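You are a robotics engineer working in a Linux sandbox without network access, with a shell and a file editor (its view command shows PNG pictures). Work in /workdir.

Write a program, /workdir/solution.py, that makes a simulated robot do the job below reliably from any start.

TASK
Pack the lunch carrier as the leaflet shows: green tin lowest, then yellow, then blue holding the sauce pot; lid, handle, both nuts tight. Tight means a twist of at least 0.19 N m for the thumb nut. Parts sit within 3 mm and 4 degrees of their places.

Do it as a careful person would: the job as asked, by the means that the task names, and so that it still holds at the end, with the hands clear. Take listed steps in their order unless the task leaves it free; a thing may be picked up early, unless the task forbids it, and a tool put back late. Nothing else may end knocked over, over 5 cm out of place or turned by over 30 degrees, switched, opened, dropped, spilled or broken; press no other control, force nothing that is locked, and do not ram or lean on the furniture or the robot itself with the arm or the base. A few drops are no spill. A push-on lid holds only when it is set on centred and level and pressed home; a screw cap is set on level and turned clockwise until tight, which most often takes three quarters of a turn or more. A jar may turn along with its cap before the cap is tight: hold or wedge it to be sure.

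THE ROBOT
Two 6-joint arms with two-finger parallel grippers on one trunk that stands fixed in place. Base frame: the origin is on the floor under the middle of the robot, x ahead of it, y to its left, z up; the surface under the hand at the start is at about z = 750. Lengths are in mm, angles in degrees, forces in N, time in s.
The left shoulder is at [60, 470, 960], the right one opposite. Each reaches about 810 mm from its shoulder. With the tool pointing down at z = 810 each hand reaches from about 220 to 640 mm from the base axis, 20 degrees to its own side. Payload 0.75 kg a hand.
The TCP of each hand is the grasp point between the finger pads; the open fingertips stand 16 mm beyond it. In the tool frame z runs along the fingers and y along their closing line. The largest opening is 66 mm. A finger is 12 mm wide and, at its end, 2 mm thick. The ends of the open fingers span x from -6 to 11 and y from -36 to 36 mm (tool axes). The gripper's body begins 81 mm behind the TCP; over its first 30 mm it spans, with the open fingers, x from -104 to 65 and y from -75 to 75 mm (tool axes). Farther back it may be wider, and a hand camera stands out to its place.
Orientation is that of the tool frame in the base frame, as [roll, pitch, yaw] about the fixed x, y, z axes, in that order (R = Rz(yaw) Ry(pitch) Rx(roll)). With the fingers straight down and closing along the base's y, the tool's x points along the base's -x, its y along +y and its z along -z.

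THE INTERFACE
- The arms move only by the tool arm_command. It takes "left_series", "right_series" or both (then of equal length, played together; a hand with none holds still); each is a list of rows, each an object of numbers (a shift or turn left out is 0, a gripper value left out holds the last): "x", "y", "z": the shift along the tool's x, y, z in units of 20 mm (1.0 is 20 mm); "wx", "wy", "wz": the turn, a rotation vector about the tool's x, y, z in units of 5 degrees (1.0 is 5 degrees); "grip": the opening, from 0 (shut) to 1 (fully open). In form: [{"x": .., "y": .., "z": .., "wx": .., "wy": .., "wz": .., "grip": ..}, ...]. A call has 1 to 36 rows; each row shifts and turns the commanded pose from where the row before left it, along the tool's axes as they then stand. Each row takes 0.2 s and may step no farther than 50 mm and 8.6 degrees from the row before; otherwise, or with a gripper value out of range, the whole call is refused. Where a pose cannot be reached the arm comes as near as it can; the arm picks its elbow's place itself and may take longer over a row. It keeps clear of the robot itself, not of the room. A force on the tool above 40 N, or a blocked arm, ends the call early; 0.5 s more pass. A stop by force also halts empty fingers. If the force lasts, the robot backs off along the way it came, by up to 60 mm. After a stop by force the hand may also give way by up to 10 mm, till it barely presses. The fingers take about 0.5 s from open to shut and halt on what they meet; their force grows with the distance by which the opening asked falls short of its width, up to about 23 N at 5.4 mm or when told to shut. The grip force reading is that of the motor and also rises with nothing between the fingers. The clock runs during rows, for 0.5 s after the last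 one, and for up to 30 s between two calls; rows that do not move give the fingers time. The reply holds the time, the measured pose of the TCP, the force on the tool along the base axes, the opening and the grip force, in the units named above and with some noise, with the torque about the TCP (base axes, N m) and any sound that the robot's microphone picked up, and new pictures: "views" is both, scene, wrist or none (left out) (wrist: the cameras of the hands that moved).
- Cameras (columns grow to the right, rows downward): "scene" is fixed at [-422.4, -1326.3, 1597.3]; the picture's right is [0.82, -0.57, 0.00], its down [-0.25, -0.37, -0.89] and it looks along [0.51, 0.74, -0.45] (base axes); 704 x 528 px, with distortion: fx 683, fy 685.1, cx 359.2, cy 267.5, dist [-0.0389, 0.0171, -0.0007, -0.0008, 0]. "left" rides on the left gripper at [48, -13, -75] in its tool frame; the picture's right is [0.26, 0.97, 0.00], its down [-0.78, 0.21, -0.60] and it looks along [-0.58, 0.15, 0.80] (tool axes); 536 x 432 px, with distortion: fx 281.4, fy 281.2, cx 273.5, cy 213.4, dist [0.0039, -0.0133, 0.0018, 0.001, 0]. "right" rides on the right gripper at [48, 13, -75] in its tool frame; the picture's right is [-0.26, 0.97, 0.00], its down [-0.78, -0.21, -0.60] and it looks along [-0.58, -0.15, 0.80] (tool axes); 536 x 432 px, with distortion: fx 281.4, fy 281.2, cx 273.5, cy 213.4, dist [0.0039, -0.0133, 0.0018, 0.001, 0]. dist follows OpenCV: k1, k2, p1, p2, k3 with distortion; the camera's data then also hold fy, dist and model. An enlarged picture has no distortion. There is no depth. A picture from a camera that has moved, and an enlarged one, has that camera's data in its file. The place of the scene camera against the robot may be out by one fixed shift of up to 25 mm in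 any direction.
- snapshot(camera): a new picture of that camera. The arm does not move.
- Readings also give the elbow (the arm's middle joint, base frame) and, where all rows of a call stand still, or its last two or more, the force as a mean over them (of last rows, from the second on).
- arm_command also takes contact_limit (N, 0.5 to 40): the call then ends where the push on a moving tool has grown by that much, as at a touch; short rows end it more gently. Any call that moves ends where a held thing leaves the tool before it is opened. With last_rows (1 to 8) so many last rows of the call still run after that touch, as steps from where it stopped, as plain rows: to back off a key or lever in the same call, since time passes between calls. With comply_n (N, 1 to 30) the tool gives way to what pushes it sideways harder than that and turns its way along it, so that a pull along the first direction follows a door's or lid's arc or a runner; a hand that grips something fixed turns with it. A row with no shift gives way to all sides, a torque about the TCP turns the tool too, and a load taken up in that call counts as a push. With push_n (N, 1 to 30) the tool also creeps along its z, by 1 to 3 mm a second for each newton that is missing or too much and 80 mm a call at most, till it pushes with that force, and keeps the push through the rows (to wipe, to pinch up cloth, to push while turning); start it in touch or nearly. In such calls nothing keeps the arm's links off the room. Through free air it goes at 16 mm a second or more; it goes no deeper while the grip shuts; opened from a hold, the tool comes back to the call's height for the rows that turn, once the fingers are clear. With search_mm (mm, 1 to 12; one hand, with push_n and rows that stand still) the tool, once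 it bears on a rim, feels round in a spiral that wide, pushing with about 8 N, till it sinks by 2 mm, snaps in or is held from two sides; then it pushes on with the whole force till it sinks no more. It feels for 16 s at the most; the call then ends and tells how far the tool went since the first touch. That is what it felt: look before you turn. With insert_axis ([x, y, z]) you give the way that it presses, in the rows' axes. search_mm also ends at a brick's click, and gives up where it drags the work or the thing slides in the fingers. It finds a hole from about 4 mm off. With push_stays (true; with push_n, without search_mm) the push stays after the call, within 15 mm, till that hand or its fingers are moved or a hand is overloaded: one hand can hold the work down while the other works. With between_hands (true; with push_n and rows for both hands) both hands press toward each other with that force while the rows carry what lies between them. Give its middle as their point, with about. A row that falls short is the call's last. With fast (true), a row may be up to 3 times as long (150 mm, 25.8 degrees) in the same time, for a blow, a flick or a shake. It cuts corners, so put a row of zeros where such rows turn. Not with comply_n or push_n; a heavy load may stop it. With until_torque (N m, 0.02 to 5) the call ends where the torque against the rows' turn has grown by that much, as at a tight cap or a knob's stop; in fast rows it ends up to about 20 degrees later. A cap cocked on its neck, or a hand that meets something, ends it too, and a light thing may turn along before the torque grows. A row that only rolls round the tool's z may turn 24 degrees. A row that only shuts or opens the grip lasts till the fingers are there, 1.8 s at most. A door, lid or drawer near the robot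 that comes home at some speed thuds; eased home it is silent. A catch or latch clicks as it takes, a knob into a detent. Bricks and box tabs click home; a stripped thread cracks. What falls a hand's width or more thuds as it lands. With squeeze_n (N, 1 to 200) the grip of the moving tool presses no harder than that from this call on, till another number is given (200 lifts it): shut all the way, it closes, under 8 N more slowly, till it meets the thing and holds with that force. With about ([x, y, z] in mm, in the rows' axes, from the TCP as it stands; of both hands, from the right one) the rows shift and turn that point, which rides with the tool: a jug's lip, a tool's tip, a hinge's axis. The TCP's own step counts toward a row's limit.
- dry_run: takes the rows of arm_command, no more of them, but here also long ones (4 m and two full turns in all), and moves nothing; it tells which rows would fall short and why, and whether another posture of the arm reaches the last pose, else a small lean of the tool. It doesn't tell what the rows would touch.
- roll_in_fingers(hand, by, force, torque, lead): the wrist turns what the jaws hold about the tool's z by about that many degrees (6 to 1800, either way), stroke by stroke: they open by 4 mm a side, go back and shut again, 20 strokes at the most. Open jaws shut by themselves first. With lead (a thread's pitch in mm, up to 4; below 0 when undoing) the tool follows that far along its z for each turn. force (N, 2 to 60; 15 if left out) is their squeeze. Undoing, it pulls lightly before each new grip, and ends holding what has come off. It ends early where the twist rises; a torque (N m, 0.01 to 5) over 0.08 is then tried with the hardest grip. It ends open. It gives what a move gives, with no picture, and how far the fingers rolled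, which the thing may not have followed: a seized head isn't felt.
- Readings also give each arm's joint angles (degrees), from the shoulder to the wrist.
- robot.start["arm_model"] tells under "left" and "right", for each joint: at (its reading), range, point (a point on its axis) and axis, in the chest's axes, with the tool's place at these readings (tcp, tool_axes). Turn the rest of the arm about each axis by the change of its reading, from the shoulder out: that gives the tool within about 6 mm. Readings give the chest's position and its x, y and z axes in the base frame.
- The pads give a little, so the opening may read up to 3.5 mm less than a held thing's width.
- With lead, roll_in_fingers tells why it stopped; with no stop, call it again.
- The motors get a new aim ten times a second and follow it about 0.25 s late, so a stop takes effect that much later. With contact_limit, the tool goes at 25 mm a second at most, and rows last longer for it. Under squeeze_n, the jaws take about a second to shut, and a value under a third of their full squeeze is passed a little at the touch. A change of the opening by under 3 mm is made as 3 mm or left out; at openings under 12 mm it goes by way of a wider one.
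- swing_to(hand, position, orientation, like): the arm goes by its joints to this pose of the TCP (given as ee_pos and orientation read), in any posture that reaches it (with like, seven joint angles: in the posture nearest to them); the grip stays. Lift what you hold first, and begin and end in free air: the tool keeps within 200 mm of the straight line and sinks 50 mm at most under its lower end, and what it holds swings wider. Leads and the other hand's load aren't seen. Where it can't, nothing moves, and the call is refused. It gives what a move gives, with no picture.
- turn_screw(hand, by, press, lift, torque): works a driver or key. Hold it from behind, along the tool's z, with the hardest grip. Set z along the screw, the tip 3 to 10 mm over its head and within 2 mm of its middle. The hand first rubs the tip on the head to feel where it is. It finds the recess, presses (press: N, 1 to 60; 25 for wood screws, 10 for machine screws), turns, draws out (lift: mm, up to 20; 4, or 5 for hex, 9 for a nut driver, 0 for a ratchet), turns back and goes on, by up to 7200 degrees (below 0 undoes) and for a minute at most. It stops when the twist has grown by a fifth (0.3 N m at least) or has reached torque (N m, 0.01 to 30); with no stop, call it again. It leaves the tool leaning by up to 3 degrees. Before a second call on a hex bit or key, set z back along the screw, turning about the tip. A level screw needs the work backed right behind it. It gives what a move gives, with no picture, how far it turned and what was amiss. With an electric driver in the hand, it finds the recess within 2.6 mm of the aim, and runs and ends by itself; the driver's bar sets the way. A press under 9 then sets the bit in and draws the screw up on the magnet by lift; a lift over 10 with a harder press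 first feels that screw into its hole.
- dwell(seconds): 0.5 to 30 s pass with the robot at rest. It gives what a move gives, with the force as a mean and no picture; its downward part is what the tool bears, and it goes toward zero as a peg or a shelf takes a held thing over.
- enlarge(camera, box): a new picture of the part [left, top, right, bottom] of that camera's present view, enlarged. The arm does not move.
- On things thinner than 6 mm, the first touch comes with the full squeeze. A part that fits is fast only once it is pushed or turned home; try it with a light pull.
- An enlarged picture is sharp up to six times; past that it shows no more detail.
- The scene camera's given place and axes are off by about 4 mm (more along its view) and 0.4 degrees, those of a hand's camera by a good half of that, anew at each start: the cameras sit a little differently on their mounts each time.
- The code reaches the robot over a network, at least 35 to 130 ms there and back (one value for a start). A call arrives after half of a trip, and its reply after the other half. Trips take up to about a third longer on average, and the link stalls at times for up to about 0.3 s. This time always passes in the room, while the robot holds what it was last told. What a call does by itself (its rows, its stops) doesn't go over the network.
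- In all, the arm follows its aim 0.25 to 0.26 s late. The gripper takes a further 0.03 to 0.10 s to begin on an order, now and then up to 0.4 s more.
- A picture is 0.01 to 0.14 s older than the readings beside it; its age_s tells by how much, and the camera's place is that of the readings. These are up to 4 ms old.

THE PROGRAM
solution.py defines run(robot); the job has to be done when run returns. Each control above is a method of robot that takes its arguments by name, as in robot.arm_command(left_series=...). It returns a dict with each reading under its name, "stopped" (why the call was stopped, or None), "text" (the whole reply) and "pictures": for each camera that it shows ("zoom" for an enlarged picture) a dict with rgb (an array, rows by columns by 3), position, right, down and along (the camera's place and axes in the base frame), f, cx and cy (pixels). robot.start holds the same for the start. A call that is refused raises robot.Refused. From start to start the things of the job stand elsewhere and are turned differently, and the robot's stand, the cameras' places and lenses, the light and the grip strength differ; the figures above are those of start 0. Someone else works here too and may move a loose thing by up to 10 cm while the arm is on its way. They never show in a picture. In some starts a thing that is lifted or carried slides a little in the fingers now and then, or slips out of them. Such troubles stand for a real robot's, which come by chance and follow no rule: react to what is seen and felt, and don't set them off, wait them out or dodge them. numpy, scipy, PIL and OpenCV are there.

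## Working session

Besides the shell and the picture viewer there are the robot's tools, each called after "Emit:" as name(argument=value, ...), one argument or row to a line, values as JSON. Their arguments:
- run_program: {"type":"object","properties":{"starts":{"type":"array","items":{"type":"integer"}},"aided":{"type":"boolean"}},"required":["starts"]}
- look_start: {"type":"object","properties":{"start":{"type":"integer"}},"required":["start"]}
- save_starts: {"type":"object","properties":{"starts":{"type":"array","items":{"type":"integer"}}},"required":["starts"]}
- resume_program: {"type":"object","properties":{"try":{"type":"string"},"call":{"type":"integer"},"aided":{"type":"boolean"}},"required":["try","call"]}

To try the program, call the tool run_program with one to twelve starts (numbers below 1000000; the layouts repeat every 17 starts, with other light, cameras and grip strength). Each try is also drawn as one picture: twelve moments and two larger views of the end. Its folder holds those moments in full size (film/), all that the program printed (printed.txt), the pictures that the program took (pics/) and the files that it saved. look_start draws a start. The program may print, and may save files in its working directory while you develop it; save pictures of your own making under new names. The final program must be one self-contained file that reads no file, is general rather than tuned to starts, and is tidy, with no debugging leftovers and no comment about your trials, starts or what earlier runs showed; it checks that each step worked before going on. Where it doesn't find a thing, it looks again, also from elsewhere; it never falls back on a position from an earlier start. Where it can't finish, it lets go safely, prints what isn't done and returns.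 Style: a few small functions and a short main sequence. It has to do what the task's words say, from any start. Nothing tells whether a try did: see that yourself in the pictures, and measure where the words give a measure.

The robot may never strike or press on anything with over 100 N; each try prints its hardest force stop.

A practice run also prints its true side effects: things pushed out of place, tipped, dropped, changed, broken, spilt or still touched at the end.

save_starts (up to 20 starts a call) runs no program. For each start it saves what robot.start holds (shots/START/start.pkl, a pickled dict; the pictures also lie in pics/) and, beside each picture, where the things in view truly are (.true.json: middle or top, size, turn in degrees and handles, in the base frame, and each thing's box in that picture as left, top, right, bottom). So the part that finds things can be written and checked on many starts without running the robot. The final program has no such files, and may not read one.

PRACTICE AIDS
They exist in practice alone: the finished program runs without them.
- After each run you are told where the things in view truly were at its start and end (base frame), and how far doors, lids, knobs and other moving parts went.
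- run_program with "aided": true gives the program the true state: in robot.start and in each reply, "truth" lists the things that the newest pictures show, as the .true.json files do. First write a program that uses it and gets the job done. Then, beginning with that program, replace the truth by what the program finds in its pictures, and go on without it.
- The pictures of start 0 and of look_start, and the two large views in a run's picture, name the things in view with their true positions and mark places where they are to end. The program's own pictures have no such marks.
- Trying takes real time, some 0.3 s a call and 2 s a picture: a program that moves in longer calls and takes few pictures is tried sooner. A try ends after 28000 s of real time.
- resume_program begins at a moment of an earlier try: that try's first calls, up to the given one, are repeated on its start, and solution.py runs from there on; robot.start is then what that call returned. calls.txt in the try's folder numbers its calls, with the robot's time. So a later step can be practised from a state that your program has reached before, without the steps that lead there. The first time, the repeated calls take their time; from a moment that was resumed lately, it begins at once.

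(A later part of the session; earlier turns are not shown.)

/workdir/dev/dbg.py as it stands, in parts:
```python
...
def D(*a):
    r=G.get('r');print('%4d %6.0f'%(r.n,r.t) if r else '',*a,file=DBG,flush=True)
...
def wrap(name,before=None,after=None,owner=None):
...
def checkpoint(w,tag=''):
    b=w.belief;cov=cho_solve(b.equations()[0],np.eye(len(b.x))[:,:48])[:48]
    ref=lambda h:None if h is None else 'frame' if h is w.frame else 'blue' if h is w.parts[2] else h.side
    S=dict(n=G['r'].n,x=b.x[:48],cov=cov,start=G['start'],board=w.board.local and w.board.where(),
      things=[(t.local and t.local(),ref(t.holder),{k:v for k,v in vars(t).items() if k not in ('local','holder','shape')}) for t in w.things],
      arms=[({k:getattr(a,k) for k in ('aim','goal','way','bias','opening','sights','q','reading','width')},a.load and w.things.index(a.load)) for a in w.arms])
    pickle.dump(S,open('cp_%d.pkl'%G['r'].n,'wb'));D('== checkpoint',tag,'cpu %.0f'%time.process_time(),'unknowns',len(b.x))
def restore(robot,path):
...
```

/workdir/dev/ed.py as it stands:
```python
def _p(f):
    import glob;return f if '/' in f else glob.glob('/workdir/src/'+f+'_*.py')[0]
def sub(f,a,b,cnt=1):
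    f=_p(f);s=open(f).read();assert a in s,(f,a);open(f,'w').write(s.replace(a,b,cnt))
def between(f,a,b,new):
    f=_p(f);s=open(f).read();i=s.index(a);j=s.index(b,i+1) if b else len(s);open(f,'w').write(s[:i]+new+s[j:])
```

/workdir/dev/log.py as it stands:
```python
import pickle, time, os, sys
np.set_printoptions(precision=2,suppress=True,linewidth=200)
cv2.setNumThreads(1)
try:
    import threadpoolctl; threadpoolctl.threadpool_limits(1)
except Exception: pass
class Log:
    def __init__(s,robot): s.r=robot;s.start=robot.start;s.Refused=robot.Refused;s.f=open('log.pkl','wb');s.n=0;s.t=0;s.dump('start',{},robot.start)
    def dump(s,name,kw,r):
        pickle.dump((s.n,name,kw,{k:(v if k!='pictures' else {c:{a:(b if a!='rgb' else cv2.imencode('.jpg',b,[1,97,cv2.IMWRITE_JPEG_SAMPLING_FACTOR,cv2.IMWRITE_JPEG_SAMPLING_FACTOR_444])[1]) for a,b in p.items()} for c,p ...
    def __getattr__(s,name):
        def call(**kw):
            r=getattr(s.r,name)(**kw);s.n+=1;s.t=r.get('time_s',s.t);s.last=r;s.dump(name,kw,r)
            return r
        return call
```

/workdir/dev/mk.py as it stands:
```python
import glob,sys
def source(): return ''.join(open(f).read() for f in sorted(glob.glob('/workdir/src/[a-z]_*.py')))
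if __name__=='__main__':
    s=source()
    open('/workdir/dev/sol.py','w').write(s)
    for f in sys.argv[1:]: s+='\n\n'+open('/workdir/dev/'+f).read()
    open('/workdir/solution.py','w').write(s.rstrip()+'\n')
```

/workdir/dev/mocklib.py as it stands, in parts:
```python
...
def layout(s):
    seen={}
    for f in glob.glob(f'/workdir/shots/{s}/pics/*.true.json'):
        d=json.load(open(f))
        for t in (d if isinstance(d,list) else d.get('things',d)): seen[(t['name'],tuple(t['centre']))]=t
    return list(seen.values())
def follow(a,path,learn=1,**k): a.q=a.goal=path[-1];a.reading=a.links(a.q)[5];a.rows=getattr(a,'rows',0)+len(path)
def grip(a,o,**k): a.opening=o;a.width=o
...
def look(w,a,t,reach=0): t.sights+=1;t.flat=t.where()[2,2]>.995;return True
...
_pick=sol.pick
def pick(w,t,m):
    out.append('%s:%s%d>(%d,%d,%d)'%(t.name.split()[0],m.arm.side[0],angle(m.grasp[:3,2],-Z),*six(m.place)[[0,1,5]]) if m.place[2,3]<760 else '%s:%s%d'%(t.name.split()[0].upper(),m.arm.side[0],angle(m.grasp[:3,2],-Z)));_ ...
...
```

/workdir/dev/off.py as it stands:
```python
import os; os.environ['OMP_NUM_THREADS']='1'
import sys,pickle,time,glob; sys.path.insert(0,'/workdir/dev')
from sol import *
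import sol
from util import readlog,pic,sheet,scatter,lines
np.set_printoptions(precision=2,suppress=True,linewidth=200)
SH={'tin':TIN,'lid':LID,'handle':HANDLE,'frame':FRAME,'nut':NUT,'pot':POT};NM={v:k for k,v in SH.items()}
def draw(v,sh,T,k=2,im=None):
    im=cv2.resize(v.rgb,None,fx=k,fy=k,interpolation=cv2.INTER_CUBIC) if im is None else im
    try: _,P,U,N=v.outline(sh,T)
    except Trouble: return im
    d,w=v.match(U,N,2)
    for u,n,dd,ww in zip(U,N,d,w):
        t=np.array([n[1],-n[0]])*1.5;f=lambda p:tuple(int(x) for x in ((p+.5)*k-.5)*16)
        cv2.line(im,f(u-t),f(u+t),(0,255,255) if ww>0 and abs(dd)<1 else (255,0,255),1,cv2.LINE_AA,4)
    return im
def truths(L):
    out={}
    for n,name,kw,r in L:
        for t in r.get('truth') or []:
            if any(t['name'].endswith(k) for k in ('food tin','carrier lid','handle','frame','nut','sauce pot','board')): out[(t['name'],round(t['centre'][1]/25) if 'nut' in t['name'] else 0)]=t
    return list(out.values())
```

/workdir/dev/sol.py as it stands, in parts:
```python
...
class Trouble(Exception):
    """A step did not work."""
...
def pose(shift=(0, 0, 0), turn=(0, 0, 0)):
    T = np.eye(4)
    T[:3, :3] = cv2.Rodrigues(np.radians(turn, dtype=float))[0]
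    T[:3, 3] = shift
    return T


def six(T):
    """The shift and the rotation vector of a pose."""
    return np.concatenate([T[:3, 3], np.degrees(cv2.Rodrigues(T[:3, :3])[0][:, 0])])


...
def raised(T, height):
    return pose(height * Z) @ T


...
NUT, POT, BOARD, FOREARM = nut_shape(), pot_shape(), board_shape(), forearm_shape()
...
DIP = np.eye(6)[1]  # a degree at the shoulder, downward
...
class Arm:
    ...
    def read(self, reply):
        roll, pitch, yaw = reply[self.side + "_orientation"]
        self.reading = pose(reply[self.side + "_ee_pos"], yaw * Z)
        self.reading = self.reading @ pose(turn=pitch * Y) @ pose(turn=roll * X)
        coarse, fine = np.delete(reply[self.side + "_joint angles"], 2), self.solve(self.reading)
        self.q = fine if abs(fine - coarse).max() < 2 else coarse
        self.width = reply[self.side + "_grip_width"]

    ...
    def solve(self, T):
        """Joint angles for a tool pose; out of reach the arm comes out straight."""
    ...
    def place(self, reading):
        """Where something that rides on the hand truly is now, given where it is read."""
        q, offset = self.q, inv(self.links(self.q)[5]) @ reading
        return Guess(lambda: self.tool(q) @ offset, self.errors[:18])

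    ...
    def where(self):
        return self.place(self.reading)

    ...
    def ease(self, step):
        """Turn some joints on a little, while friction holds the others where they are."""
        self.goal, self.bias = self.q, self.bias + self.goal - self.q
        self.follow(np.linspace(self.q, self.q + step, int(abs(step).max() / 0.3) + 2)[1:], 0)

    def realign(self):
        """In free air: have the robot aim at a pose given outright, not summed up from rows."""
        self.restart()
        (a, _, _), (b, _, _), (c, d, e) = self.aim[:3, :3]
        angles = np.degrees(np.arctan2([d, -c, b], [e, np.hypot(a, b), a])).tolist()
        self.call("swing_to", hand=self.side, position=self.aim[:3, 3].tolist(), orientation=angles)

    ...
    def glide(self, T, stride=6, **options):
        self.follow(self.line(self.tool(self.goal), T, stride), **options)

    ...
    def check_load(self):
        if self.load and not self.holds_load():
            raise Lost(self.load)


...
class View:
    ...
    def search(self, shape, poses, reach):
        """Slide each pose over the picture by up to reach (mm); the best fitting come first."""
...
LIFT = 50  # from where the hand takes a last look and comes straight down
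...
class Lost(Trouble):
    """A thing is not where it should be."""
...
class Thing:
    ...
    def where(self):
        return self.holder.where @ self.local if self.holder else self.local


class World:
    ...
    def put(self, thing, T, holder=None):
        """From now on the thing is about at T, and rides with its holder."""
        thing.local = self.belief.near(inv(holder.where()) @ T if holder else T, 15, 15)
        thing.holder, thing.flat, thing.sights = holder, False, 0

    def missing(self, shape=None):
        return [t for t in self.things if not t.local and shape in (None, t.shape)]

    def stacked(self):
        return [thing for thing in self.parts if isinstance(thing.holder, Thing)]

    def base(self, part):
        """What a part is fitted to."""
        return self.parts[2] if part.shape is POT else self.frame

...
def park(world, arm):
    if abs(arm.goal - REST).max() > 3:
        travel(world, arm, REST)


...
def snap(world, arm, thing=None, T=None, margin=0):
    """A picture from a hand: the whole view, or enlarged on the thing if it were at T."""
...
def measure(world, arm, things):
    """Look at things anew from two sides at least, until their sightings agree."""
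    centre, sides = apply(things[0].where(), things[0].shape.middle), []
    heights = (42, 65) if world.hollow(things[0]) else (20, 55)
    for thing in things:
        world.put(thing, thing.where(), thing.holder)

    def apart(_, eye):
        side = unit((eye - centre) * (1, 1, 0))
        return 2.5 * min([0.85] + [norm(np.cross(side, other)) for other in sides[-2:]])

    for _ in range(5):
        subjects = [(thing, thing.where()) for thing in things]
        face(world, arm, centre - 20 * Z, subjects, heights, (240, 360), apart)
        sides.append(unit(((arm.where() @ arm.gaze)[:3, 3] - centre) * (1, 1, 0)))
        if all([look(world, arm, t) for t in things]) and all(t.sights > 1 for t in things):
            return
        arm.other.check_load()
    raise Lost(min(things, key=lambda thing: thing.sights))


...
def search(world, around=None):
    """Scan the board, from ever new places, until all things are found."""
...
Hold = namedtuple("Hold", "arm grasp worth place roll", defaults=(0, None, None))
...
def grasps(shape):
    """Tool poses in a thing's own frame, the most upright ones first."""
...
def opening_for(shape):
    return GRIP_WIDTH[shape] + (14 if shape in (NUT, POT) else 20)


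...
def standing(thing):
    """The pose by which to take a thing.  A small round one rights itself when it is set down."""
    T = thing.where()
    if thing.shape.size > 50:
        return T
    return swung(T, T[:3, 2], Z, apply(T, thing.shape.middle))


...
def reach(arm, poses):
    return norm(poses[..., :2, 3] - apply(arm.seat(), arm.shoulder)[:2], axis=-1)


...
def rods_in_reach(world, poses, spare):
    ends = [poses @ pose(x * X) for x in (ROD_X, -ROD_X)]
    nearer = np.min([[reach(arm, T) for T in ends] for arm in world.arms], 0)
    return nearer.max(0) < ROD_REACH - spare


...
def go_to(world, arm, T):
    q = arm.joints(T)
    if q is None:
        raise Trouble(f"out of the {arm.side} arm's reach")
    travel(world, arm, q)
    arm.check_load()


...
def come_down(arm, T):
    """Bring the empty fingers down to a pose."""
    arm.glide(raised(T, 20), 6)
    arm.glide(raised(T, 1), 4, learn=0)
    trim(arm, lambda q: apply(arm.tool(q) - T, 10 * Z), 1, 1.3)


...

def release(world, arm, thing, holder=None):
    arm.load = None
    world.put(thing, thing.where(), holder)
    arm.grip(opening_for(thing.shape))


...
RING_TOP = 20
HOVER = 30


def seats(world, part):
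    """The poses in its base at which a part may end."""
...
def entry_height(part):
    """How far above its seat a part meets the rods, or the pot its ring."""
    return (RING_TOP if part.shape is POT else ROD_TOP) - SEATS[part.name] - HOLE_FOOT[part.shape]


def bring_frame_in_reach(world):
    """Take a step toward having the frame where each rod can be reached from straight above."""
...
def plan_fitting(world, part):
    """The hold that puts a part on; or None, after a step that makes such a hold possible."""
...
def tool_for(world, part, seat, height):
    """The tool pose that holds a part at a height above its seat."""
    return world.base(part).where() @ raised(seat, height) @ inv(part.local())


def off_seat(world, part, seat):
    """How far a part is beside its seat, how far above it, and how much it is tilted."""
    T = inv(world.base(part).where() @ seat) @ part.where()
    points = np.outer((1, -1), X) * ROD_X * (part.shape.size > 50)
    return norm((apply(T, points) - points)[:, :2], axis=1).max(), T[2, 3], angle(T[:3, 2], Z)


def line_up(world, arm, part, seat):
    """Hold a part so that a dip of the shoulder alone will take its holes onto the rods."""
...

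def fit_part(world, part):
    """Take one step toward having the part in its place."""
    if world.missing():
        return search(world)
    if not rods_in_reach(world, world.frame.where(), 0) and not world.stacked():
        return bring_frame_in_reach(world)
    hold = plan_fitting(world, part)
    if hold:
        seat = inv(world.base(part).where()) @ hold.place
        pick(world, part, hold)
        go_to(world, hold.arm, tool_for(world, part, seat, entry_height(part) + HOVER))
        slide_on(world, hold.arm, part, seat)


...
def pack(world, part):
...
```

View /workdir/tmp/s.png

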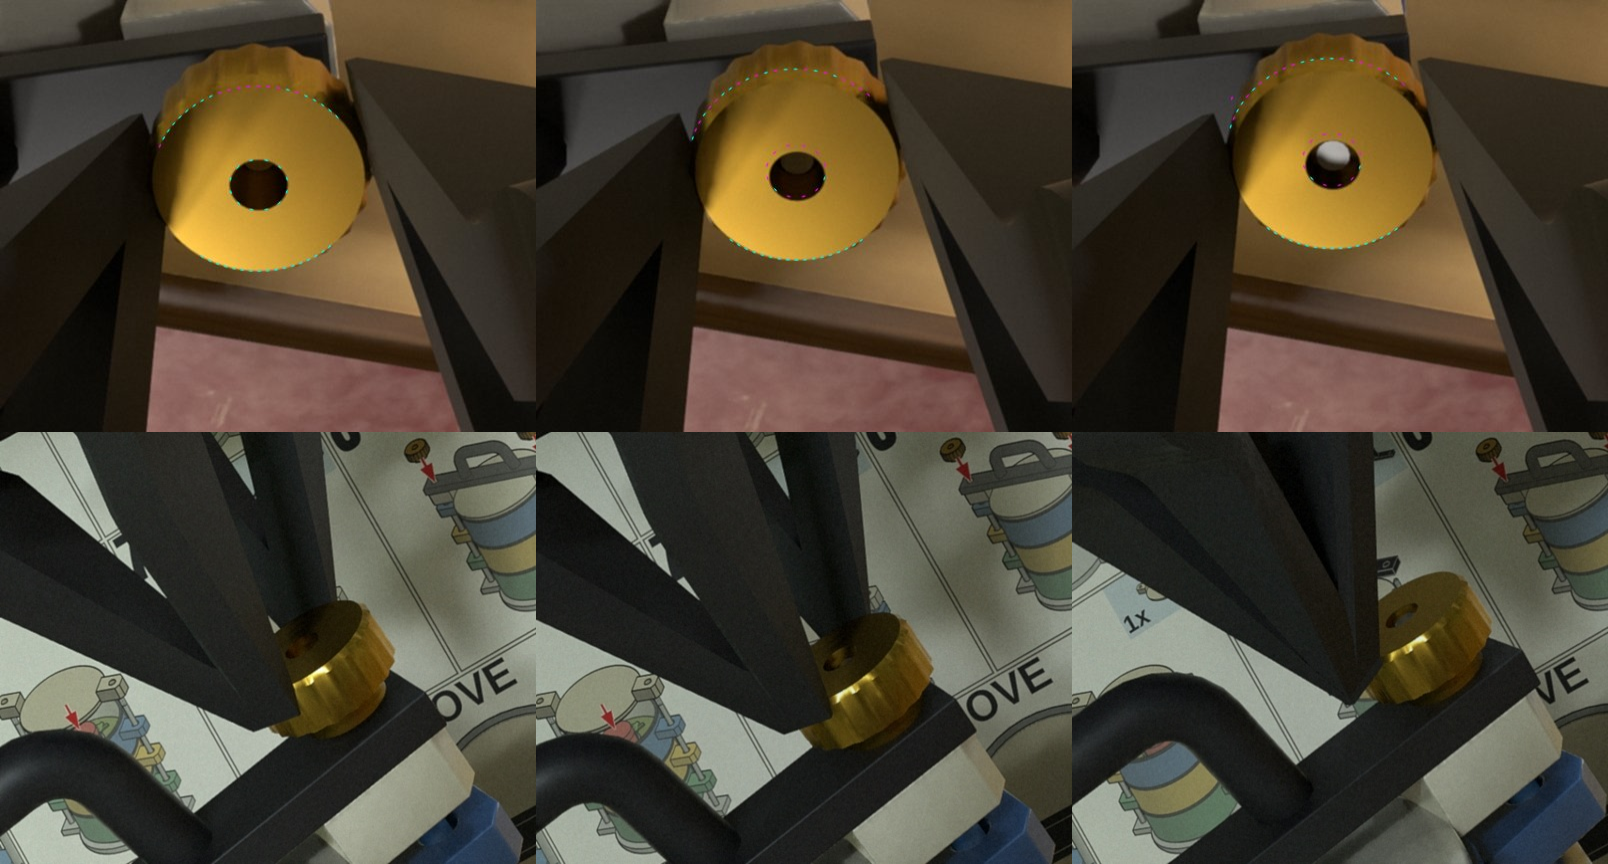

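```bash
cd /workdir && python - <<'E'
import sys; sys.path.insert(0,'dev')
from ed import *
sub('d','''    def realign(self):''','''    def roll(self, to, step=0, pace=8, **options):
        """Roll the wrist to an angle, counted clockwise, while the other joints take a step."""
        end = np.r_[self.goal[:5], self.sign * to] + step
        count = int(abs(end - self.goal).max() / pace) + 1
        self.follow(np.linspace(self.goal, end, count + 1)[1:], 0, **options)

    def realign(self):''')
between('j','def pick(','def release(','''def approach(world, thing, hold):
    """Take a last look at a thing and bring the open fingers down round it."""
    arm, planned = hold.arm, standing(thing) @ hold.grasp
    arm.grip(opening_for(thing.shape))
    go_to(world, arm, raised(planned, LIFT))
    if not look(world, arm, thing):
        raise Lost(thing)
    tool = standing(thing) @ hold.grasp
    if norm(six(inv(planned) @ tool)) > 8:
        raise Trouble(f"the {thing.name} has moved")
    come_down(arm, tool)
    return tool


def pick(world, thing, hold):
    """Grip a thing and lift it."""
    arm = hold.arm
    park(world, arm.other)
    tool = approach(world, thing, hold)
    arm.grip(0)
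    arm.load = thing
    world.put(thing, thing.where(), arm)
    arm.check_load()
    arm.glide(raised(tool, 25))
    arm.glide(raised(tool, LIFT))
    arm.check_load()


''')
sub('g','''        world.put(thing, thing.where(), thing.holder)

    def apart''','''        world.put(thing, thing.where(), thing.holder)
        if thing.holder is arm.other and thing.shape.size < 50:
            look(world, arm.other, thing)

    def apart''')
sub('i','(14 if shape in (NUT, POT) else 20)','{NUT: 9, POT: 14}.get(shape, 20)')
between('k','def fit_part(',None,'''def wound_back(arm, T, grasp):
    """The turn about a nut's axis, at pose T, that leaves the wrist a full stroke to go."""
    return pose(turn=(arm.sign * arm.solve(T @ grasp)[5] + STROKE / 2) * Z)


def start_nut(world, arm, nut, seat):
    """Press a nut on the end of its rod and turn it until it sinks onto the thread."""
    entry = entry_height(nut)
    for _ in range(5):
        dip = line_up(world, arm, nut, seat)
        arm.ease(dip * (off_seat(world, nut, seat)[1] - entry + 9))
        arm.roll(STROKE / 2, dip)
        arm.check_load()
        look(world, arm.other, nut)
        beside, height, _ = off_seat(world, nut, seat)
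        if beside < 5 and height < entry - 4:
            release(world, arm, nut, world.frame)
        arm.glide(raised(arm.tool(arm.goal), LIFT))
        if not arm.load:
            return
        arm.roll(-STROKE / 2)
    raise Trouble("the nut does not go on its rod")


def fit_part(world, part):
    """Take one step toward having the part in its place."""
    if world.missing():
        return search(world)
    if not rods_in_reach(world, world.frame.where(), 0) and not world.stacked():
        return bring_frame_in_reach(world)
    hold = plan_fitting(world, part)
    if hold:
        seat = inv(world.base(part).where()) @ hold.place
        if part.shape is NUT:
            seat = seat @ wound_back(hold.arm, hold.place, hold.grasp)
        pick(world, part, hold)
        go_to(world, hold.arm, tool_for(world, part, seat, entry_height(part) + HOVER))
        (start_nut if part.shape is NUT else slide_on)(world, hold.arm, part, seat)


def reach_for(world, nut):
    """Bring the nearer hand round a nut on its rod, ready for a stroke."""
    arm, grasp = min(world.arms, key=lambda a: reach(a, nut.where())), grasps(NUT)[0]
    approach(world, nut, Hold(arm, wound_back(arm, standing(nut), grasp) @ grasp))
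    return arm


def run_down(world, nut):
    arm = reach_for(world, nut)
    for _ in range(5):
        arm.grip(0)
        arm.roll(STROKE / 2, DIP * np.degrees(PITCH * STROKE / 360 / reach(arm, nut.where())))
        arm.grip(opening_for(NUT))
        arm.roll(-STROKE / 2)
    arm.glide(raised(arm.tool(arm.goal), LIFT))


''')
sub('k','HOVER = 30\n','HOVER = 30\nSTROKE = 310  # by which the wrist turns a nut at a time\nPITCH = 1\n')
E
cat > dev/nutx.py <<'E'
def st(tag,a,part,pic=True):
    r=robot.last
    msg=(tag,'q6 %.1f lag %.1f'%(a.q[5]*a.sign,(a.goal-a.q)[5]*a.sign),a.reading[:3,3],'w',a.width,'F',r.get(a.side+'_contact_force'),'M',r.get(a.side+'_torque'))
    if pic:
        v=snap(w,a.other,part,part.where(),20)
        tt=[(t['name'][-3:],t['centre'],t['yaw'],t['tilt']) for t in robot.last['truth'] if ('nut' in t['name'] and norm(np.subtract(t['centre'],a.reading[:3,3]))<60) or 'frame' in t['name']]+[(t['centre'][2],t['tilt']) for t in robot.last['truth'] if 'lid' in t['name']]
        cv2.imwrite('fits/%04d.jpg'%robot.n,v.rgb[...,::-1])
        msg+=(str(tt).replace('.0','').replace("'",''),)
    D(*msg)
E
cat > dev/resume.py <<'E'
w=restore(robot,'/workdir/runs/021_start9/cp_501.pkl');exec(open('/workdir/dev/nutx.py').read())
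part=w.parts[6];a=w.arms[1];seat=pose((-68,0,149),120*Z)
seat=seat@wound_back(a,w.frame.where()@seat,inv(part.local()))
a.roll(-155)
wrap('roll',None,lambda r,a,to,*x,**k:st('roll',a,part,to>0),Arm)
start_nut(w,a,part,seat)
run_down(w,part)
part=w.parts[7]
pack(w,part)
checkpoint(w)
run_down(w,part)
E
python dev/mk.py log.py dbg.py; python - <<'E'
import sys; sys.path.insert(0,'/workdir/dev')
from mocklib import layout
for s in range(17):
    print(s,[(t['name'][-5:],[int(v) for v in t['centre'][:2]],int(t['yaw']),t['tilt']) for t in layout(s) if any(k in t['name'] for k in ('frame','board','nut'))])
E
```

```text
0 [('frame', [516, -39], -90, 0), ('b nut', [438, -371], -126, 0), ('b nut', [598, -217], -46, 39), ('board', [481, -39], -90, 0)]
1 [('frame', [524, -36], -91, 0), ('b nut', [526, -188], -109, 0), ('b nut', [374, -116], -153, 52), ('board', [489, -36], -91, 0)]
2 [('frame', [524, 1], -89, 0), ('b nut', [562, -133], -89, 0), ('b nut', [594, -212], 96, 0), ('board', [489, 0], -89, 0)]
3 [('frame', [371, 60], 96, 0), ('b nut', [400, -99], -132, 0), ('b nut', [415, -145], -90, 0), ('board', [345, 50], -90, 0)]
4 [('frame', [573, -91], -90, 0), ('b nut', [464, -356], 83, 0), ('b nut', [641, -287], 4, 0), ('board', [538, -92], -90, 0)]
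5 [('frame', [422, 71], -90, 0), ('b nut', [409, -75], -35, 0), ('b nut', [356, -39], -61, 0), ('board', [387, 70], -90, 0)]
6 [('frame', [579, -110], -90, 0), ('b nut', [635, -220], -71, 0), ('b nut', [583, -282], -97, 0), ('board', [544, -110], -90, 0)]
7 [('frame', [480, -3], -90, 0), ('b nut', [553, -191], 48, 0), ('b nut', [382, -306], 143, 0), ('board', [445, -3], -90, 0)]
8 [('frame', [530, 0], -90, 0), ('b nut', [565, -135], -90, 0), ('b nut', [592, -217], 162, 0), ('board', [495, 0], -90, 0)]
9 [('frame', [430, -64], -90, 0), ('b nut', [436, -176], -13, 0), ('b nut', [497, -248], -66, 0), ('board', [395, -64], -90, 0)]
10 [('frame', [471, 80], -91, 0), ('b nut', [492, -206], -17, 0), ('b nut', [323, 131], -115, 52), ('board', [436, 81], -91, 0)]
11 [('frame', [480, 50], -90, 0), ('b nut', [559, -196], -22, 49), ('b nut', [368, -262], -117, 0), ('board', [445, 50], -90, 0)]
12 [('frame', [530, 100], -90, 0), ('b nut', [565, -35], -90, 0), ('b nut', [439, 137], -34, 0), ('board', [495, 100], -90, 0)]
13 [('frame', [430, -50], -90, 0), ('b nut', [447, -276], 107, 0), ('b nut', [349, -341], 87, 0), ('board', [395, -50], -90, 0)]
14 [('frame', [524, 18], -91, 0), ('b nut', [604, -135], 156, 38), ('b nut', [425, -297], -42, 0), ('board', [489, 18], -91, 0)]
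15 [('frame', [480, -100], -90, 0), ('b nut', [327, -53], 16, 34), ('b nut', [514, -208], -64, 0), ('board', [445, -100], -90, 0)]
16 [('frame', [523, -95], -91, 0), ('b nut', [584, 45], -5, 0), ('b nut', [428, -406], 150, 0), ('board', [488, -94], -91, 0)]
```

Emit:
resume_program(
  try="021_start9",
  call=501,
  aided=true,
)

```text
start 9: the program ran to its end; ended at 1131 s after 70 calls; force stops 0; side effects: none; picture: runs/026_start9/film.png
truly, at the start (base frame, mm): carrier frame middle [430.0, -64.0, 839.0], turned -90.0 degrees; green food tin middle [435.0, 121.0, 779.0], turned -90.0 degrees; yellow food tin middle [351.0, -249.0, 779.0], turned -90.0 degrees; blue food tin middle [413.0, 310.0, 779.0], turned 33.0 degrees; red sauce pot middle [296.0, 61.0, 769.0], turned 35.0 degrees; carrier lid middle [460.0, -433.0, 768.0], turned 12.0 degrees; carrier handle middle [320.0, -59.0, 781.0], turned -90.0 degrees; thumb nut middle [436.0, -176.0, 765.0], turned -13.0 degrees; thumb nut middle [497.0, -248.0, 765.0], turned -66.0 degrees; long bamboo board middle [395.0, -64.0, 754.0], turned -90.0 degrees; rice crumb middle [562.0, -226.0, 753.0], turned -90.0 degrees; rice crumb middle [590.0, -202.0, 753.0], turned -20.0 degrees; lunch leaflet middle [613.0, -35.0, 874.0], turned -90.0 degrees; rice crumb middle [622.0, -214.0, 753.0], turned -170.0 degrees; dirty spoon middle [730.0, -311.0, 766.0], turned 1.0 degrees; swirl plate middle [710.0, -342.0, 761.0], turned -90.0 degrees
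truly, at the end (base frame, mm): carrier frame middle [402.0, -34.0, 839.0], turned -72.0 degrees; green food tin middle [402.0, -35.0, 786.0], turned -72.0 degrees; yellow food tin middle [403.0, -35.0, 824.0], turned -72.0 degrees; blue food tin middle [403.0, -34.0, 862.0], turned 108.0 degrees; carrier lid middle [402.0, -34.0, 889.0], turned 109.0 degrees; carrier handle middle [402.0, -35.0, 922.0], turned -71.0 degrees; thumb nut middle [436.0, -175.0, 765.0], turned -13.0 degrees; thumb nut middle [424.0, -98.0, 917.0], turned 33.0 degrees; long bamboo board middle [395.0, -64.0, 754.0], turned -90.0 degrees; lunch leaflet middle [613.0, -35.0, 874.0], turned -90.0 degrees; rice crumb middle [562.0, -226.0, 753.0], turned -90.0 degrees; rice crumb middle [590.0, -202.0, 753.0], turned -20.0 degrees; rice crumb middle [622.0, -214.0, 753.0], turned -170.0 degrees; dirty teaspoon middle [763.0, -196.0, 790.0], turned -104.0 degrees; blue pattern bowl middle [778.0, -165.0, 776.0], turned -90.0 degrees; dirty spoon middle [730.0, -311.0, 766.0], turned 1.0 degrees
ht arm stopped: stopped in row 1 (right hand): the held thing left the tool; the commanded pose is now the measured one
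```

```bash
cd /workdir && cut -c1-220 runs/026*/dbg.txt | sed 's/  */ /g'
```

```text
 504 979 saw nut r 1.00/48 n 1 [424.6 -94.8 940. ] err [-2.4 1.3 -0. ] yaw 0.0 tilt 0.9/1 z [940.0, 955.0]
 507 990 saw nut l 0.82/73 n 2 [424.8 -95.2 939.2] err [-2. 0.9 -0.8] yaw 0.0 tilt 1.7/1 z [939.0, 954.0]
 508 990 saw frame l 0.57/156 n 1 flat [403. -30.9 758. ] err [-2. 2.1 -0. ] yaw -0.1 tilt 0.0/0 z [758.0, 920.0]
 510 996 no fit NUT [425. -96. 939.] 0.43/84
 511 996 saw frame l 0.61/123 n 2 flat [402.9 -30.8 758. ] err [-2.1 2.2 0. ] yaw 0.2 tilt 0.0/0 z [758.0, 920.0]
 513 1001 no fit NUT [425. -96. 939.] 0.53/34
 514 1001 saw frame l 0.73/83 n 3 flat [403.2 -30.8 758. ] err [-1.8 2.2 -0. ] yaw 0.0 tilt 0.0/0 z [758.0, 920.0]
 517 1018 saw nut l 0.66/94 n 3 [424.9 -95.7 938.4] err [-1.9 1.4 -0.6] yaw 0.0 tilt 1.8/1 z [938.0, 953.0]
 518 1018 saw frame l 0.55/164 n 4 flat [403.1 -30.9 758. ] err [-1.9 2. 0. ] yaw -0.0 tilt 0.0/0 z [758.0, 920.0]
 524 1026 trimmed in 5 [-0.1 -0.8 -0.1 -0.8 -2.1] w 24.8
 525 1026 saw nut l 0.75/87 n 4 [428.7 -94.6 923.8] err [-1.3 1.4 -0.2] yaw 0.0 tilt 0.0/1 z [924.0, 939.0]
 525 1026 off_seat nut [ 0.7 16.8 0. ]
 530 1031 trimmed in 5 [ 0.4 0.2 0.4 0.2 -2.7] w 24.8
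 531 1031 saw nut l 0.76/88 n 5 [429. -93.8 923.2] err [-1. 1.2 -0.8] yaw 0.0 tilt 0.1/1 z [923.0, 938.0]
 531 1031 off_seat nut [ 1.1 16.2 0.1]
 531 1031 off_seat nut [ 1.1 16.2 0.1]
 535 1043 roll q6 154.7 lag 0.3 [427.8 -97.8 931.4] w 24.4 F [6.0, 5.9, 8.6] M [-0.11, 0.22, 0.04] [(ame, [405, -33, 839], -69, 0), (nut, [429, -97, 919], -119, 0), (889, 0)]
 536 1043 saw nut l 0.85/34 n 6 [428.4 -96.3 911.1] err [-0.5 0.8 -0.9] yaw 0.0 tilt 1.6/0 z [912.0, 926.0]
 536 1043 off_seat nut [1.5 4.1 1.6]
 536 1043 let go 24.4
 541 1059 saw nut r 0.78/90 n 1 [427.7 -95.9 909.9] err [-1.2 1.2 -2.1] yaw 0.0 tilt 0.9/0 z [912.0, 926.0]
 548 1068 trimmed in 5 [-0.2 -0.6 0.4] w 35.4
 552 1078 roll q6 154.9 lag 0.1 [423.9 -99.4 933.2] w 24.6 F [-5.8, -5.3, -4.2] M [0.13, -0.18, 0.05] [(ame, [403, -33, 840], -71, 1), (nut, [426, -97, 920], -69, 1), (890, 1)]
 555 1088 roll q6 -154.7 lag -0.3 [425.4 -98.1 936.6] w 34.7 F [4.1, 3.3, -0.1] M [0.02, 0.01, -0.01]
 559 1099 roll q6 155.2 lag -0.2 [423.5 -98.4 936.6] w 24.8 F [-3.8, -3.1, -2.7] M [0.17, -0.2, 0.02] [(ame, [403, -35, 839], -71, 0), (nut, [424, -99, 918], -19, 0), (889, 0)]
 562 1109 roll q6 -155.1 lag 0.1 [424.4 -98. 938.7] w 34.7 F [0.4, 2.0, -0.9] M [-0.11, 0.06, 0.03]
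 566 1119 roll q6 155.0 lag -0.0 [423.3 -98.4 938.4] w 24.4 F [-2.2, -0.9, -1.4] M [0.0, -0.06, 0.03] [(ame, [403, -35, 839], -72, 0), (nut, [424, -100, 917], 31, 0), (889, 0)]
 569 1129 roll q6 -154.7 lag -0.3 [425.6 -97.8 941.6] w 35.4 F [3.6, 2.6, 0.5] M [0.03, 0.02, -0.07]
 571 1131 !! send the right arm stopped: stopped in row 1 (right hand): the held thing left the tool; the commanded pose is now the measured one
 571 1131 Traceback (most recent call last):
 File "solution.py", line 1676, in run
 globals()['robot']=robot;exec(open('/workdir/dev/resume.py').read(),globals())
 ~~~~^^^^^^^^^^^^^^^^^^^^^^^^^^^^^^^^^^^^^^^^^^^^^^^^^
 File "<string>", line 7, in <module>
 File "solution.py", line 1527, in run_down
 arm.roll(STROKE / 2, DIP * np.degrees(PITCH * STROKE / 360 / reach(arm, nut.where())))
 ~~~~~~~~^^^^^^^^^^^^^^^^^^^^^^^^^^^^^^^^^^^^^^^^^^^^^^^^^^^^^^^^^^^^^^^^^^^^^^^^^^^^^^
 File "solution.py", line 1624, in g
 try: r=f(*a,**k)
 ~^^^^^^^^
 File "solution.py", line 463, in roll
 self.follow(np.linspace(self.goal, end, count + 1)[1:], 0, **options)
 ~~~~~~~~~~~^^^^^^^^^^^^^^^^^^^^^^^^^^^^^^^^^^^^^^^^^^^^^^^^^^^^^^^^^^
 File "solution.py", line 1624, in g
 try: r=f(*a,**k)
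 ~^^^^^^^^
 File "solution.py", line 448, in follow
 self.send(rows + [{}], **options)
 ~~~~~~~~~^^^^^^^^^^^^^^^^^^^^^^^^
 File "solution.py", line 1624, in g
 try: r=f(*a,**k)
 ~^^^^^^^^
 File "solution.py", line 429, in send
 raise Trouble(f"the {self.side} arm stopped: {reply['stopped'] or 'out of reach'}")
<run_path>.Trouble: the right arm stopped: stopped in row 1 (right hand): the held thing left the tool; the commanded pose is now the measured one

 571 1131 == checkpoint END cpu 7 unknowns 162
```

```bash
cd /workdir && awk '$1>=532' runs/026*/mov.txt | sed 's/  */ /g' | cut -c1-200; echo; awk '$1>=540 && $1<=590' runs/025*/mov.txt | sed 's/  */ /g' | cut -c1-200
```

```text
532 r 5 goal [ 44.1 37.5 58.5 3.2 85.2 -151.3] miss [-0. -0.33 0.14 -0.04 0.01 -0.02] bias [-0.12 -1.9 -0.29 0.11 -0.03 -0.05] way [1 1 1 1 1 1] tcp [-0.2 -0.4 2.3]
534 r 39 goal [ 44.1 37.6 58.5 3.2 85.2 155. ] miss [-0.1 -0.19 0.08 0.22 0.22 -0.3 ] bias [-0.12 -1.9 -0.29 0.11 -0.03 -0.05] way [1 1 1 1 1 1] tcp [-0.6 -0.8 1.4]
538 r 9 goal [ 44.1 37.1 49.8 3.2 94.4 154.9] miss [-0.08 -0.11 0.49 0.22 -0.27 0.08] bias [-0.04 -1.79 -0.78 -0.1 0.25 -0.13] way [ 1 1 -1 1 1 1] tcp [-0.4 -0.5 -1.5]
540 r 53 goal [ 44. 35.2 52.5 3.6 92.1 -152.7] miss [ 0.1 0.1 -1. -0.05 0.35 -0.25] bias [-0.14 -1.89 0.21 -0.05 -0.1 0.13] way [ 1 -1 1 1 -1 -1] tcp [0.9 2. 4.3]
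542 r 6 goal [ 44.1 35.3 58.3 3.6 86.2 -155.7] miss [-0. 0.07 -0.74 0.05 0.7 0.05] bias [-0.14 -1.95 0.96 -0.11 -0.8 0.07] way [ 1 1 1 1 -1 -1] tcp [0.2 0.4 3.3]
543 r 5 goal [ 44.1 35.8 61.2 3.6 82.9 -155.7] miss [-0.02 0.18 -0.78 0.08 0.41 -0.28] bias [-0.14 -1.95 0.96 -0.11 -0.8 0.07] way [ 1 1 1 1 -1 -1] tcp [1.1 1.3 2.4]
544 r 2 goal [ 44.1 36.3 60.4 3.7 83.7 -156. ] miss [-0. -0.3 0.93 -0.04 -0.55 -0.01] bias [-0.12 -2.14 1.74 -0.19 -1.21 0.36] way [ 1 1 1 1 1 -1] tcp [-1.1 -1.4 -2.1]
545 r 2 goal [ 44.1 35.9 61.3 3.7 82.7 -156. ] miss [-0.03 0.1 0.36 -0.02 -0.31 0.13] bias [-0.12 -1.84 0.81 -0.15 -0.66 0.37] way [ 1 -1 1 1 -1 -1] tcp [-0.1 -0.6 -2.8]
546 r 1 goal [ 44. 35.7 61.7 3.7 82.3 -155.9] miss [-0.02 0.23 0.04 -0.03 -0.04 -0.03] bias [-0.09 -1.94 0.45 -0.14 -0.34 0.24] way [ 1 -1 1 1 -1 -1] tcp [ 0.1 -0.3 -2.3]
547 r 1 goal [ 44. 35.7 61.7 3.8 82.3 -155.9] miss [ 0. 0.27 -0.13 -0.08 0.11 0.01] bias [-0.07 -2.17 0.42 -0.1 -0.31 0.27] way [ 1 -1 1 1 -1 -1] tcp [ 0.2 -0.2 -1.8]
548 r 1 goal [ 44. 35.7 61.6 3.8 82.4 -155.9] miss [ 0.01 -0.09 0.01 -0.12 0.16 0.03] bias [-0.07 -2.44 0.54 -0.02 -0.42 0.26] way [ 1 -1 1 1 1 -1] tcp [-0.2 -0.6 0.7]
551 r 39 goal [ 44. 35.8 61.6 3.8 82.4 155. ] miss [ 0. -0.49 0.35 0.14 0.5 -0.11] bias [-0.07 -2.44 0.54 -0.02 -0.42 0.26] way [ 1 -1 1 1 1 1] tcp [-2.4 -1.7 2.6]
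555 r 39 goal [ 44. 35.8 61.6 3.8 82.4 -155. ] miss [-0.03 -0.71 0.08 0.19 0.28 0.35] bias [-0.07 -2.44 0.54 -0.02 -0.42 0.26] way [ 1 -1 1 1 1 -1] tcp [-1. -0.4 6. ]
558 r 39 goal [ 44. 35.9 61.6 3.8 82.4 155. ] miss [ 0.12 -0.97 0.37 0.12 0.4 0.21] bias [-0.07 -2.44 0.54 -0.02 -0.42 0.26] way [ 1 -1 1 1 1 1] tcp [-2.8 -0.6 6.9]
562 r 39 goal [ 44. 35.9 61.6 3.8 82.4 -155. ] miss [ 0.05 -1.18 0.33 0.2 0.21 -0.08] bias [-0.07 -2.44 0.54 -0.02 -0.42 0.26] way [ 1 -1 1 1 1 -1] tcp [-1.9 -0.2 9. ]
565 r 39 goal [ 44. 36. 61.6 3.8 82.4 155. ] miss [ 0.09 -1.37 0.57 0.25 0.24 0.05] bias [-0.07 -2.44 0.54 -0.02 -0.42 0.26] way [ 1 -1 1 1 1 1] tcp [-3. -0.6 9.5]
569 r 39 goal [ 44. 36. 61.6 3.8 82.4 -155. ] miss [ 0.01 -1.47 0.12 0.11 0.19 0.29] bias [-0.07 -2.44 0.54 -0.02 -0.42 0.26] way [ 1 -1 1 1 1 -1] tcp [-0.7 0.1 12.7]

546 r 35 goal [ 44.1 37.4 58.5 3.4 85.5 -160. ] miss [-0.2 0.53 0.25 -0. 0.03 -0.19] bias [0. 0. 0. 0. 0. 0.] way [ 0 0 0 0 0 -1] tcp [ 0.3 -2.4 -6.1]
547 r 3 goal [ 43.9 37.1 58.7 3.8 85.3 -160.2] miss [ 0.08 0.8 -0.04 -0.07 -0.19 -0.16] bias [ 0.2 -0.53 -0.25 0. -0.03 0.19] way [ 0 -1 0 1 -1 -1] tcp [-0.1 0.6 -7.1]
548 r 3 goal [ 44. 37.2 58.7 3.6 85.4 -160.3] miss [ 0.02 0.76 -0.02 -0.08 0.41 0.06] bias [ 0.12 -1.33 -0.21 0.07 0.16 0.34] way [ 0 -1 0 -1 1 -1] tcp [-1.2 -1.4 -6.7]
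549 r 3 goal [ 44. 37.2 58.7 3.5 85.4 -160.3] miss [ 0.06 0.07 -0.02 0.01 0.01 -0.05] bias [ 0.1 -2.09 -0.19 0.15 -0.25 0.28] way [ 0 -1 0 -1 -1 -1] tcp [-0.4 0.4 -0.6]
550 r 1 goal [ 44. 37.1 58.6 3.4 85.4 -160.3] miss [ 0. -0.24 0.01 -0.02 -0.41 -0. ] bias [ 0.04 -2.16 -0.16 0.14 -0.26 0.33] way [ 0 -1 0 -1 -1 -1] tcp [1.1 1. 2.1]
551 r 2 goal [ 44. 37. 58.6 3.4 85.4 -160.3] miss [ 0.02 -0.11 0. -0.07 -0.03 0.05] bias [ 0.04 -1.92 -0.18 0.16 0.15 0.33] way [ 0 1 0 -1 1 -1] tcp [0.1 0.1 1. ]
555 r 41 goal [ 44. 37. 58.6 3.4 85.4 160. ] miss [-0.02 -0.05 0.09 0. 0.44 0.03] bias [ 0.04 -1.92 -0.18 0.16 0.15 0.33] way [ 0 1 0 -1 1 1] tcp [-1.2 -1.4 0. ]
561 r 41 goal [ 44. 37. 58.7 3.4 85.8 -160. ] miss [-0.01 0.74 0.24 -0.14 0.24 -0.02] bias [0. 0. 0. 0. 0. 0.] way [ 0 0 0 0 0 -1] tcp [-1.2 -2. -7.9]
562 r 3 goal [ 44. 37. 59. 3.4 85.6 -160. ] miss [ 0.03 0.69 0.04 0.13 -0.12 -0.22] bias [ 0.01 -0.74 -0.24 0.14 -0.24 0.02] way [ 0 -1 0 1 -1 -1] tcp [-0.6 0.4 -6.5]
563 r 3 goal [ 44. 36.9 59. 3.4 85.5 -160.2] miss [ 0.01 0.39 -0.11 -0.11 0.16 -0.05] bias [-0.02 -1.43 -0.28 0.01 -0.12 0.24] way [ 0 -1 0 -1 1 -1] tcp [-0. -0.4 -2.9]
564 r 2 goal [ 44. 36.9 58.9 3.3 85.7 -160.3] miss [-0.01 0.25 0.02 -0.09 -0.17 -0.02] bias [-0.03 -1.81 -0.17 0.11 -0.28 0.29] way [ 0 -1 0 1 -1 -1] tcp [ 0.5 -0. -2.5]
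565 r 1 goal [ 44. 36.9 58.9 3.4 85.6 -160.3] miss [-0.03 -0.11 0.17 0.26 -0.06 -0.04] bias [-0.02 -2.07 -0.19 0.2 -0.11 0.31] way [ 0 -1 0 1 1 -1] tcp [-0.8 0.2 0.1]
566 r 1 goal [ 44. 36.8 59.1 3.4 85.5 -160.4] miss [ 0.03 -0.03 -0.2 -0.01 -0.22 0.03] bias [ 0.01 -1.96 -0.36 -0.06 -0.05 0.35] way [ 0 -1 0 -1 -1 -1] tcp [0.9 1.3 1.3]
567 r 2 goal [ 44. 36.8 58.9 3.3 85.7 -160.3] miss [-0.01 -0.13 0.16 -0.1 -0.09 0.02] bias [-0.02 -1.94 -0.16 -0.05 0.17 0.32] way [ 0 -1 0 -1 1 -1] tcp [ 0.2 -0.5 0.4]
571 r 41 goal [ 44. 36.8 58.9 3.3 85.7 160. ] miss [ 0.06 -0.16 0.16 -0.03 0.39 -0.26] bias [-0.02 -1.94 -0.16 -0.05 0.17 0.32] way [ 0 -1 0 -1 1 1] tcp [-1.7 -1. 0.7]
577 r 41 goal [ 44.1 36.4 59.1 3.3 86.1 -160. ] miss [-0.03 0.69 0.53 0.03 -0.22 -0.1 ] bias [0. 0. 0. 0. 0. 0.] way [ 0 0 0 0 0 -1] tcp [-1.1 -1.4 -8.9]
578 r 3 goal [ 44. 36.4 59.7 3.5 85.4 -160.1] miss [ 0.03 0.73 -0.08 0.15 0.2 -0.3 ] bias [ 0.03 -0.69 -0.53 -0.03 0.22 0.1 ] way [ 0 -1 0 1 -1 -1] tcp [-1. -0. -6.1]
579 r 3 goal [ 44.1 36.4 59.6 3.4 85.5 -160.4] miss [-0.01 0.38 -0.03 -0.18 -0.04 0.01] bias [ 0. -1.41 -0.44 -0.17 0.02 0.4 ] way [ 0 -1 0 -1 -1 -1] tcp [ 0.6 -0.5 -3.3]
580 r 2 goal [ 44.1 36.4 59.6 3.4 85.5 -160.4] miss [-0.02 0.03 -0.03 0.07 0.25 -0.12] bias [ 0.01 -1.79 -0.42 0.01 0.06 0.38] way [ 0 -1 0 1 1 -1] tcp [-0.6 -0.5 -0.1]
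581 r 1 goal [ 44. 36.4 59.5 3.5 85.6 -160.5] miss [ 0.02 -0.14 -0.09 0. -0.19 0.11] bias [ 0.04 -1.82 -0.38 -0.06 -0.19 0.5 ] way [ 0 -1 0 1 -1 -1] tcp [0.6 0.9 1.7]
582 r 2 goal [ 44.1 36.3 59.4 3.4 85.7 -160.4] miss [ 0.02 -0.11 0.09 -0.16 -0. -0.05] bias [ 0.01 -1.68 -0.29 -0.06 -0. 0.39] way [ 0 -1 0 -1 1 -1] tcp [ 0.1 -0.5 0.5]
583 r 1 goal [ 44.1 36.3 59.5 3.4 85.6 -160.4] miss [-0.01 -0.17 0.11 0.26 -0.44 0.04] bias [-0.01 -1.57 -0.38 0.09 -0. 0.45] way [ 0 1 0 1 -1 -1] tcp [0.2 1.4 0.9]
584 r 2 goal [ 44.1 36.1 59.6 3.4 85.5 -160.4] miss [ 0.02 0. 0.03 -0.16 0.31 -0.02] bias [ 0. -1.41 -0.49 -0.17 0.44 0.4 ] way [ 0 1 0 -1 1 -1] tcp [-0.6 -1.1 -0.1]
585 r 2 goal [ 44.1 36.1 59.7 3.3 85.5 -160.4] miss [-0.01 0.03 0.02 0.05 -0.19 -0.05] bias [-0.02 -1.41 -0.52 -0.02 0.13 0.43] way [ 0 1 0 1 -1 -1] tcp [ 0.4 0.5 -0.4]
589 r 41 goal [ 44.1 36.1 59.7 3.3 85.5 160. ] miss [ 0.01 0.26 -0.25 0.04 0. 0.5 ] bias [-0.02 -1.41 -0.52 -0.02 0.13 0.43] way [ 0 1 0 1 -1 1] tcp [ 0.5 0.8 -1.1]
```

```bash
cd /workdir && python - <<'E'
import sys; sys.path.insert(0,'dev')
from ed import *
between('d','    def roll(','    def realign','''    def roll(self, to, step=0, learn=0, pace=8, **options):
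        """Roll the wrist to an angle, counted clockwise, while other joints take a small step.

        The rolling shakes the other joints free of friction, so they aim no farther than that.
        """
        end = np.r_[self.goal[:5], self.sign * to] + step
        count = int(abs(end - self.goal).max() / pace) + 1
        self.way = np.sign(end - self.goal)
        self.follow(np.linspace(self.goal, end, count + 1)[1:], learn, **options)

''')
sub('k','''        arm.roll(-STROKE / 2)
    arm.glide''','''        arm.roll(-STROKE / 2, learn=1)
    arm.glide''')
E
python dev/mk.py log.py dbg.py
```

```text
(no output)
```

Emit:
resume_program(
  try="021_start9",
  call=501,
  aided=true,
)

```text
start 9: the program ran to its end; ended at 1336 s after 156 calls; force stops 1, the hardest at 53 N; side effects: lc handle is still touched; lc nut is still touched; picture: runs/027_start9/film.png
truly, at the start (base frame, mm): carrier frame middle [430.0, -64.0, 839.0], turned -90.0 degrees; green food tin middle [435.0, 121.0, 779.0], turned -90.0 degrees; yellow food tin middle [351.0, -249.0, 779.0], turned -90.0 degrees; blue food tin middle [413.0, 310.0, 779.0], turned 33.0 degrees; red sauce pot middle [296.0, 61.0, 769.0], turned 35.0 degrees; carrier lid middle [460.0, -433.0, 768.0], turned 12.0 degrees; carrier handle middle [320.0, -59.0, 781.0], turned -90.0 degrees; thumb nut middle [436.0, -176.0, 765.0], turned -13.0 degrees; thumb nut middle [497.0, -248.0, 765.0], turned -66.0 degrees; long bamboo board middle [395.0, -64.0, 754.0], turned -90.0 degrees; rice crumb middle [562.0, -226.0, 753.0], turned -90.0 degrees; rice crumb middle [590.0, -202.0, 753.0], turned -20.0 degrees; lunch leaflet middle [613.0, -35.0, 874.0], turned -90.0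 degrees; rice crumb middle [622.0, -214.0, 753.0], turned -170.0 degrees; dirty spoon middle [730.0, -311.0, 766.0], turned 1.0 degrees; swirl plate middle [710.0, -342.0, 761.0], turned -90.0 degrees
truly, at the end (base frame, mm): carrier frame middle [384.0, -11.0, 839.0], turned -75.0 degrees; green food tin middle [383.0, -11.0, 787.0], turned -75.0 degrees; yellow food tin middle [383.0, -11.0, 825.0], turned -74.0 degrees; blue food tin middle [384.0, -11.0, 863.0], turned 106.0 degrees; carrier lid middle [384.0, -11.0, 889.0], turned 106.0 degrees; carrier handle middle [384.0, -11.0, 922.0], turned -74.0 degrees; thumb nut middle [366.0, 55.0, 920.0], turned 114.0 degrees; thumb nut middle [402.0, -76.0, 915.0], turned 136.0 degrees; long bamboo board middle [396.0, -63.0, 754.0], turned -90.0 degrees; lunch leaflet middle [613.0, -35.0, 874.0], turned -90.0 degrees; rice crumb middle [557.0, -182.0, 753.0], turned 120.0 degrees; rice crumb middle [590.0, -202.0, 753.0], turned -20.0 degrees; rice crumb middle [562.0, -226.0, 753.0], turned -90.0 degrees; rice crumb middle [550.0, -248.0, 753.0], turned 50.0 degrees; rice crumb middle [622.0, -214.0, 753.0], turned -170.0 degrees; dish rag middle [669.0, 264.0, 753.0], its own corners [[570.0, 370.0, 754.0], [652.0, 122.0, 754.0], [762.0, 159.0, 755.0], [684.0, 404.0, 753.0]], 99% lying open
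on the tool passed its limit at 53 N (the readings are from after the stop); the commanded pose is now the measured one
```

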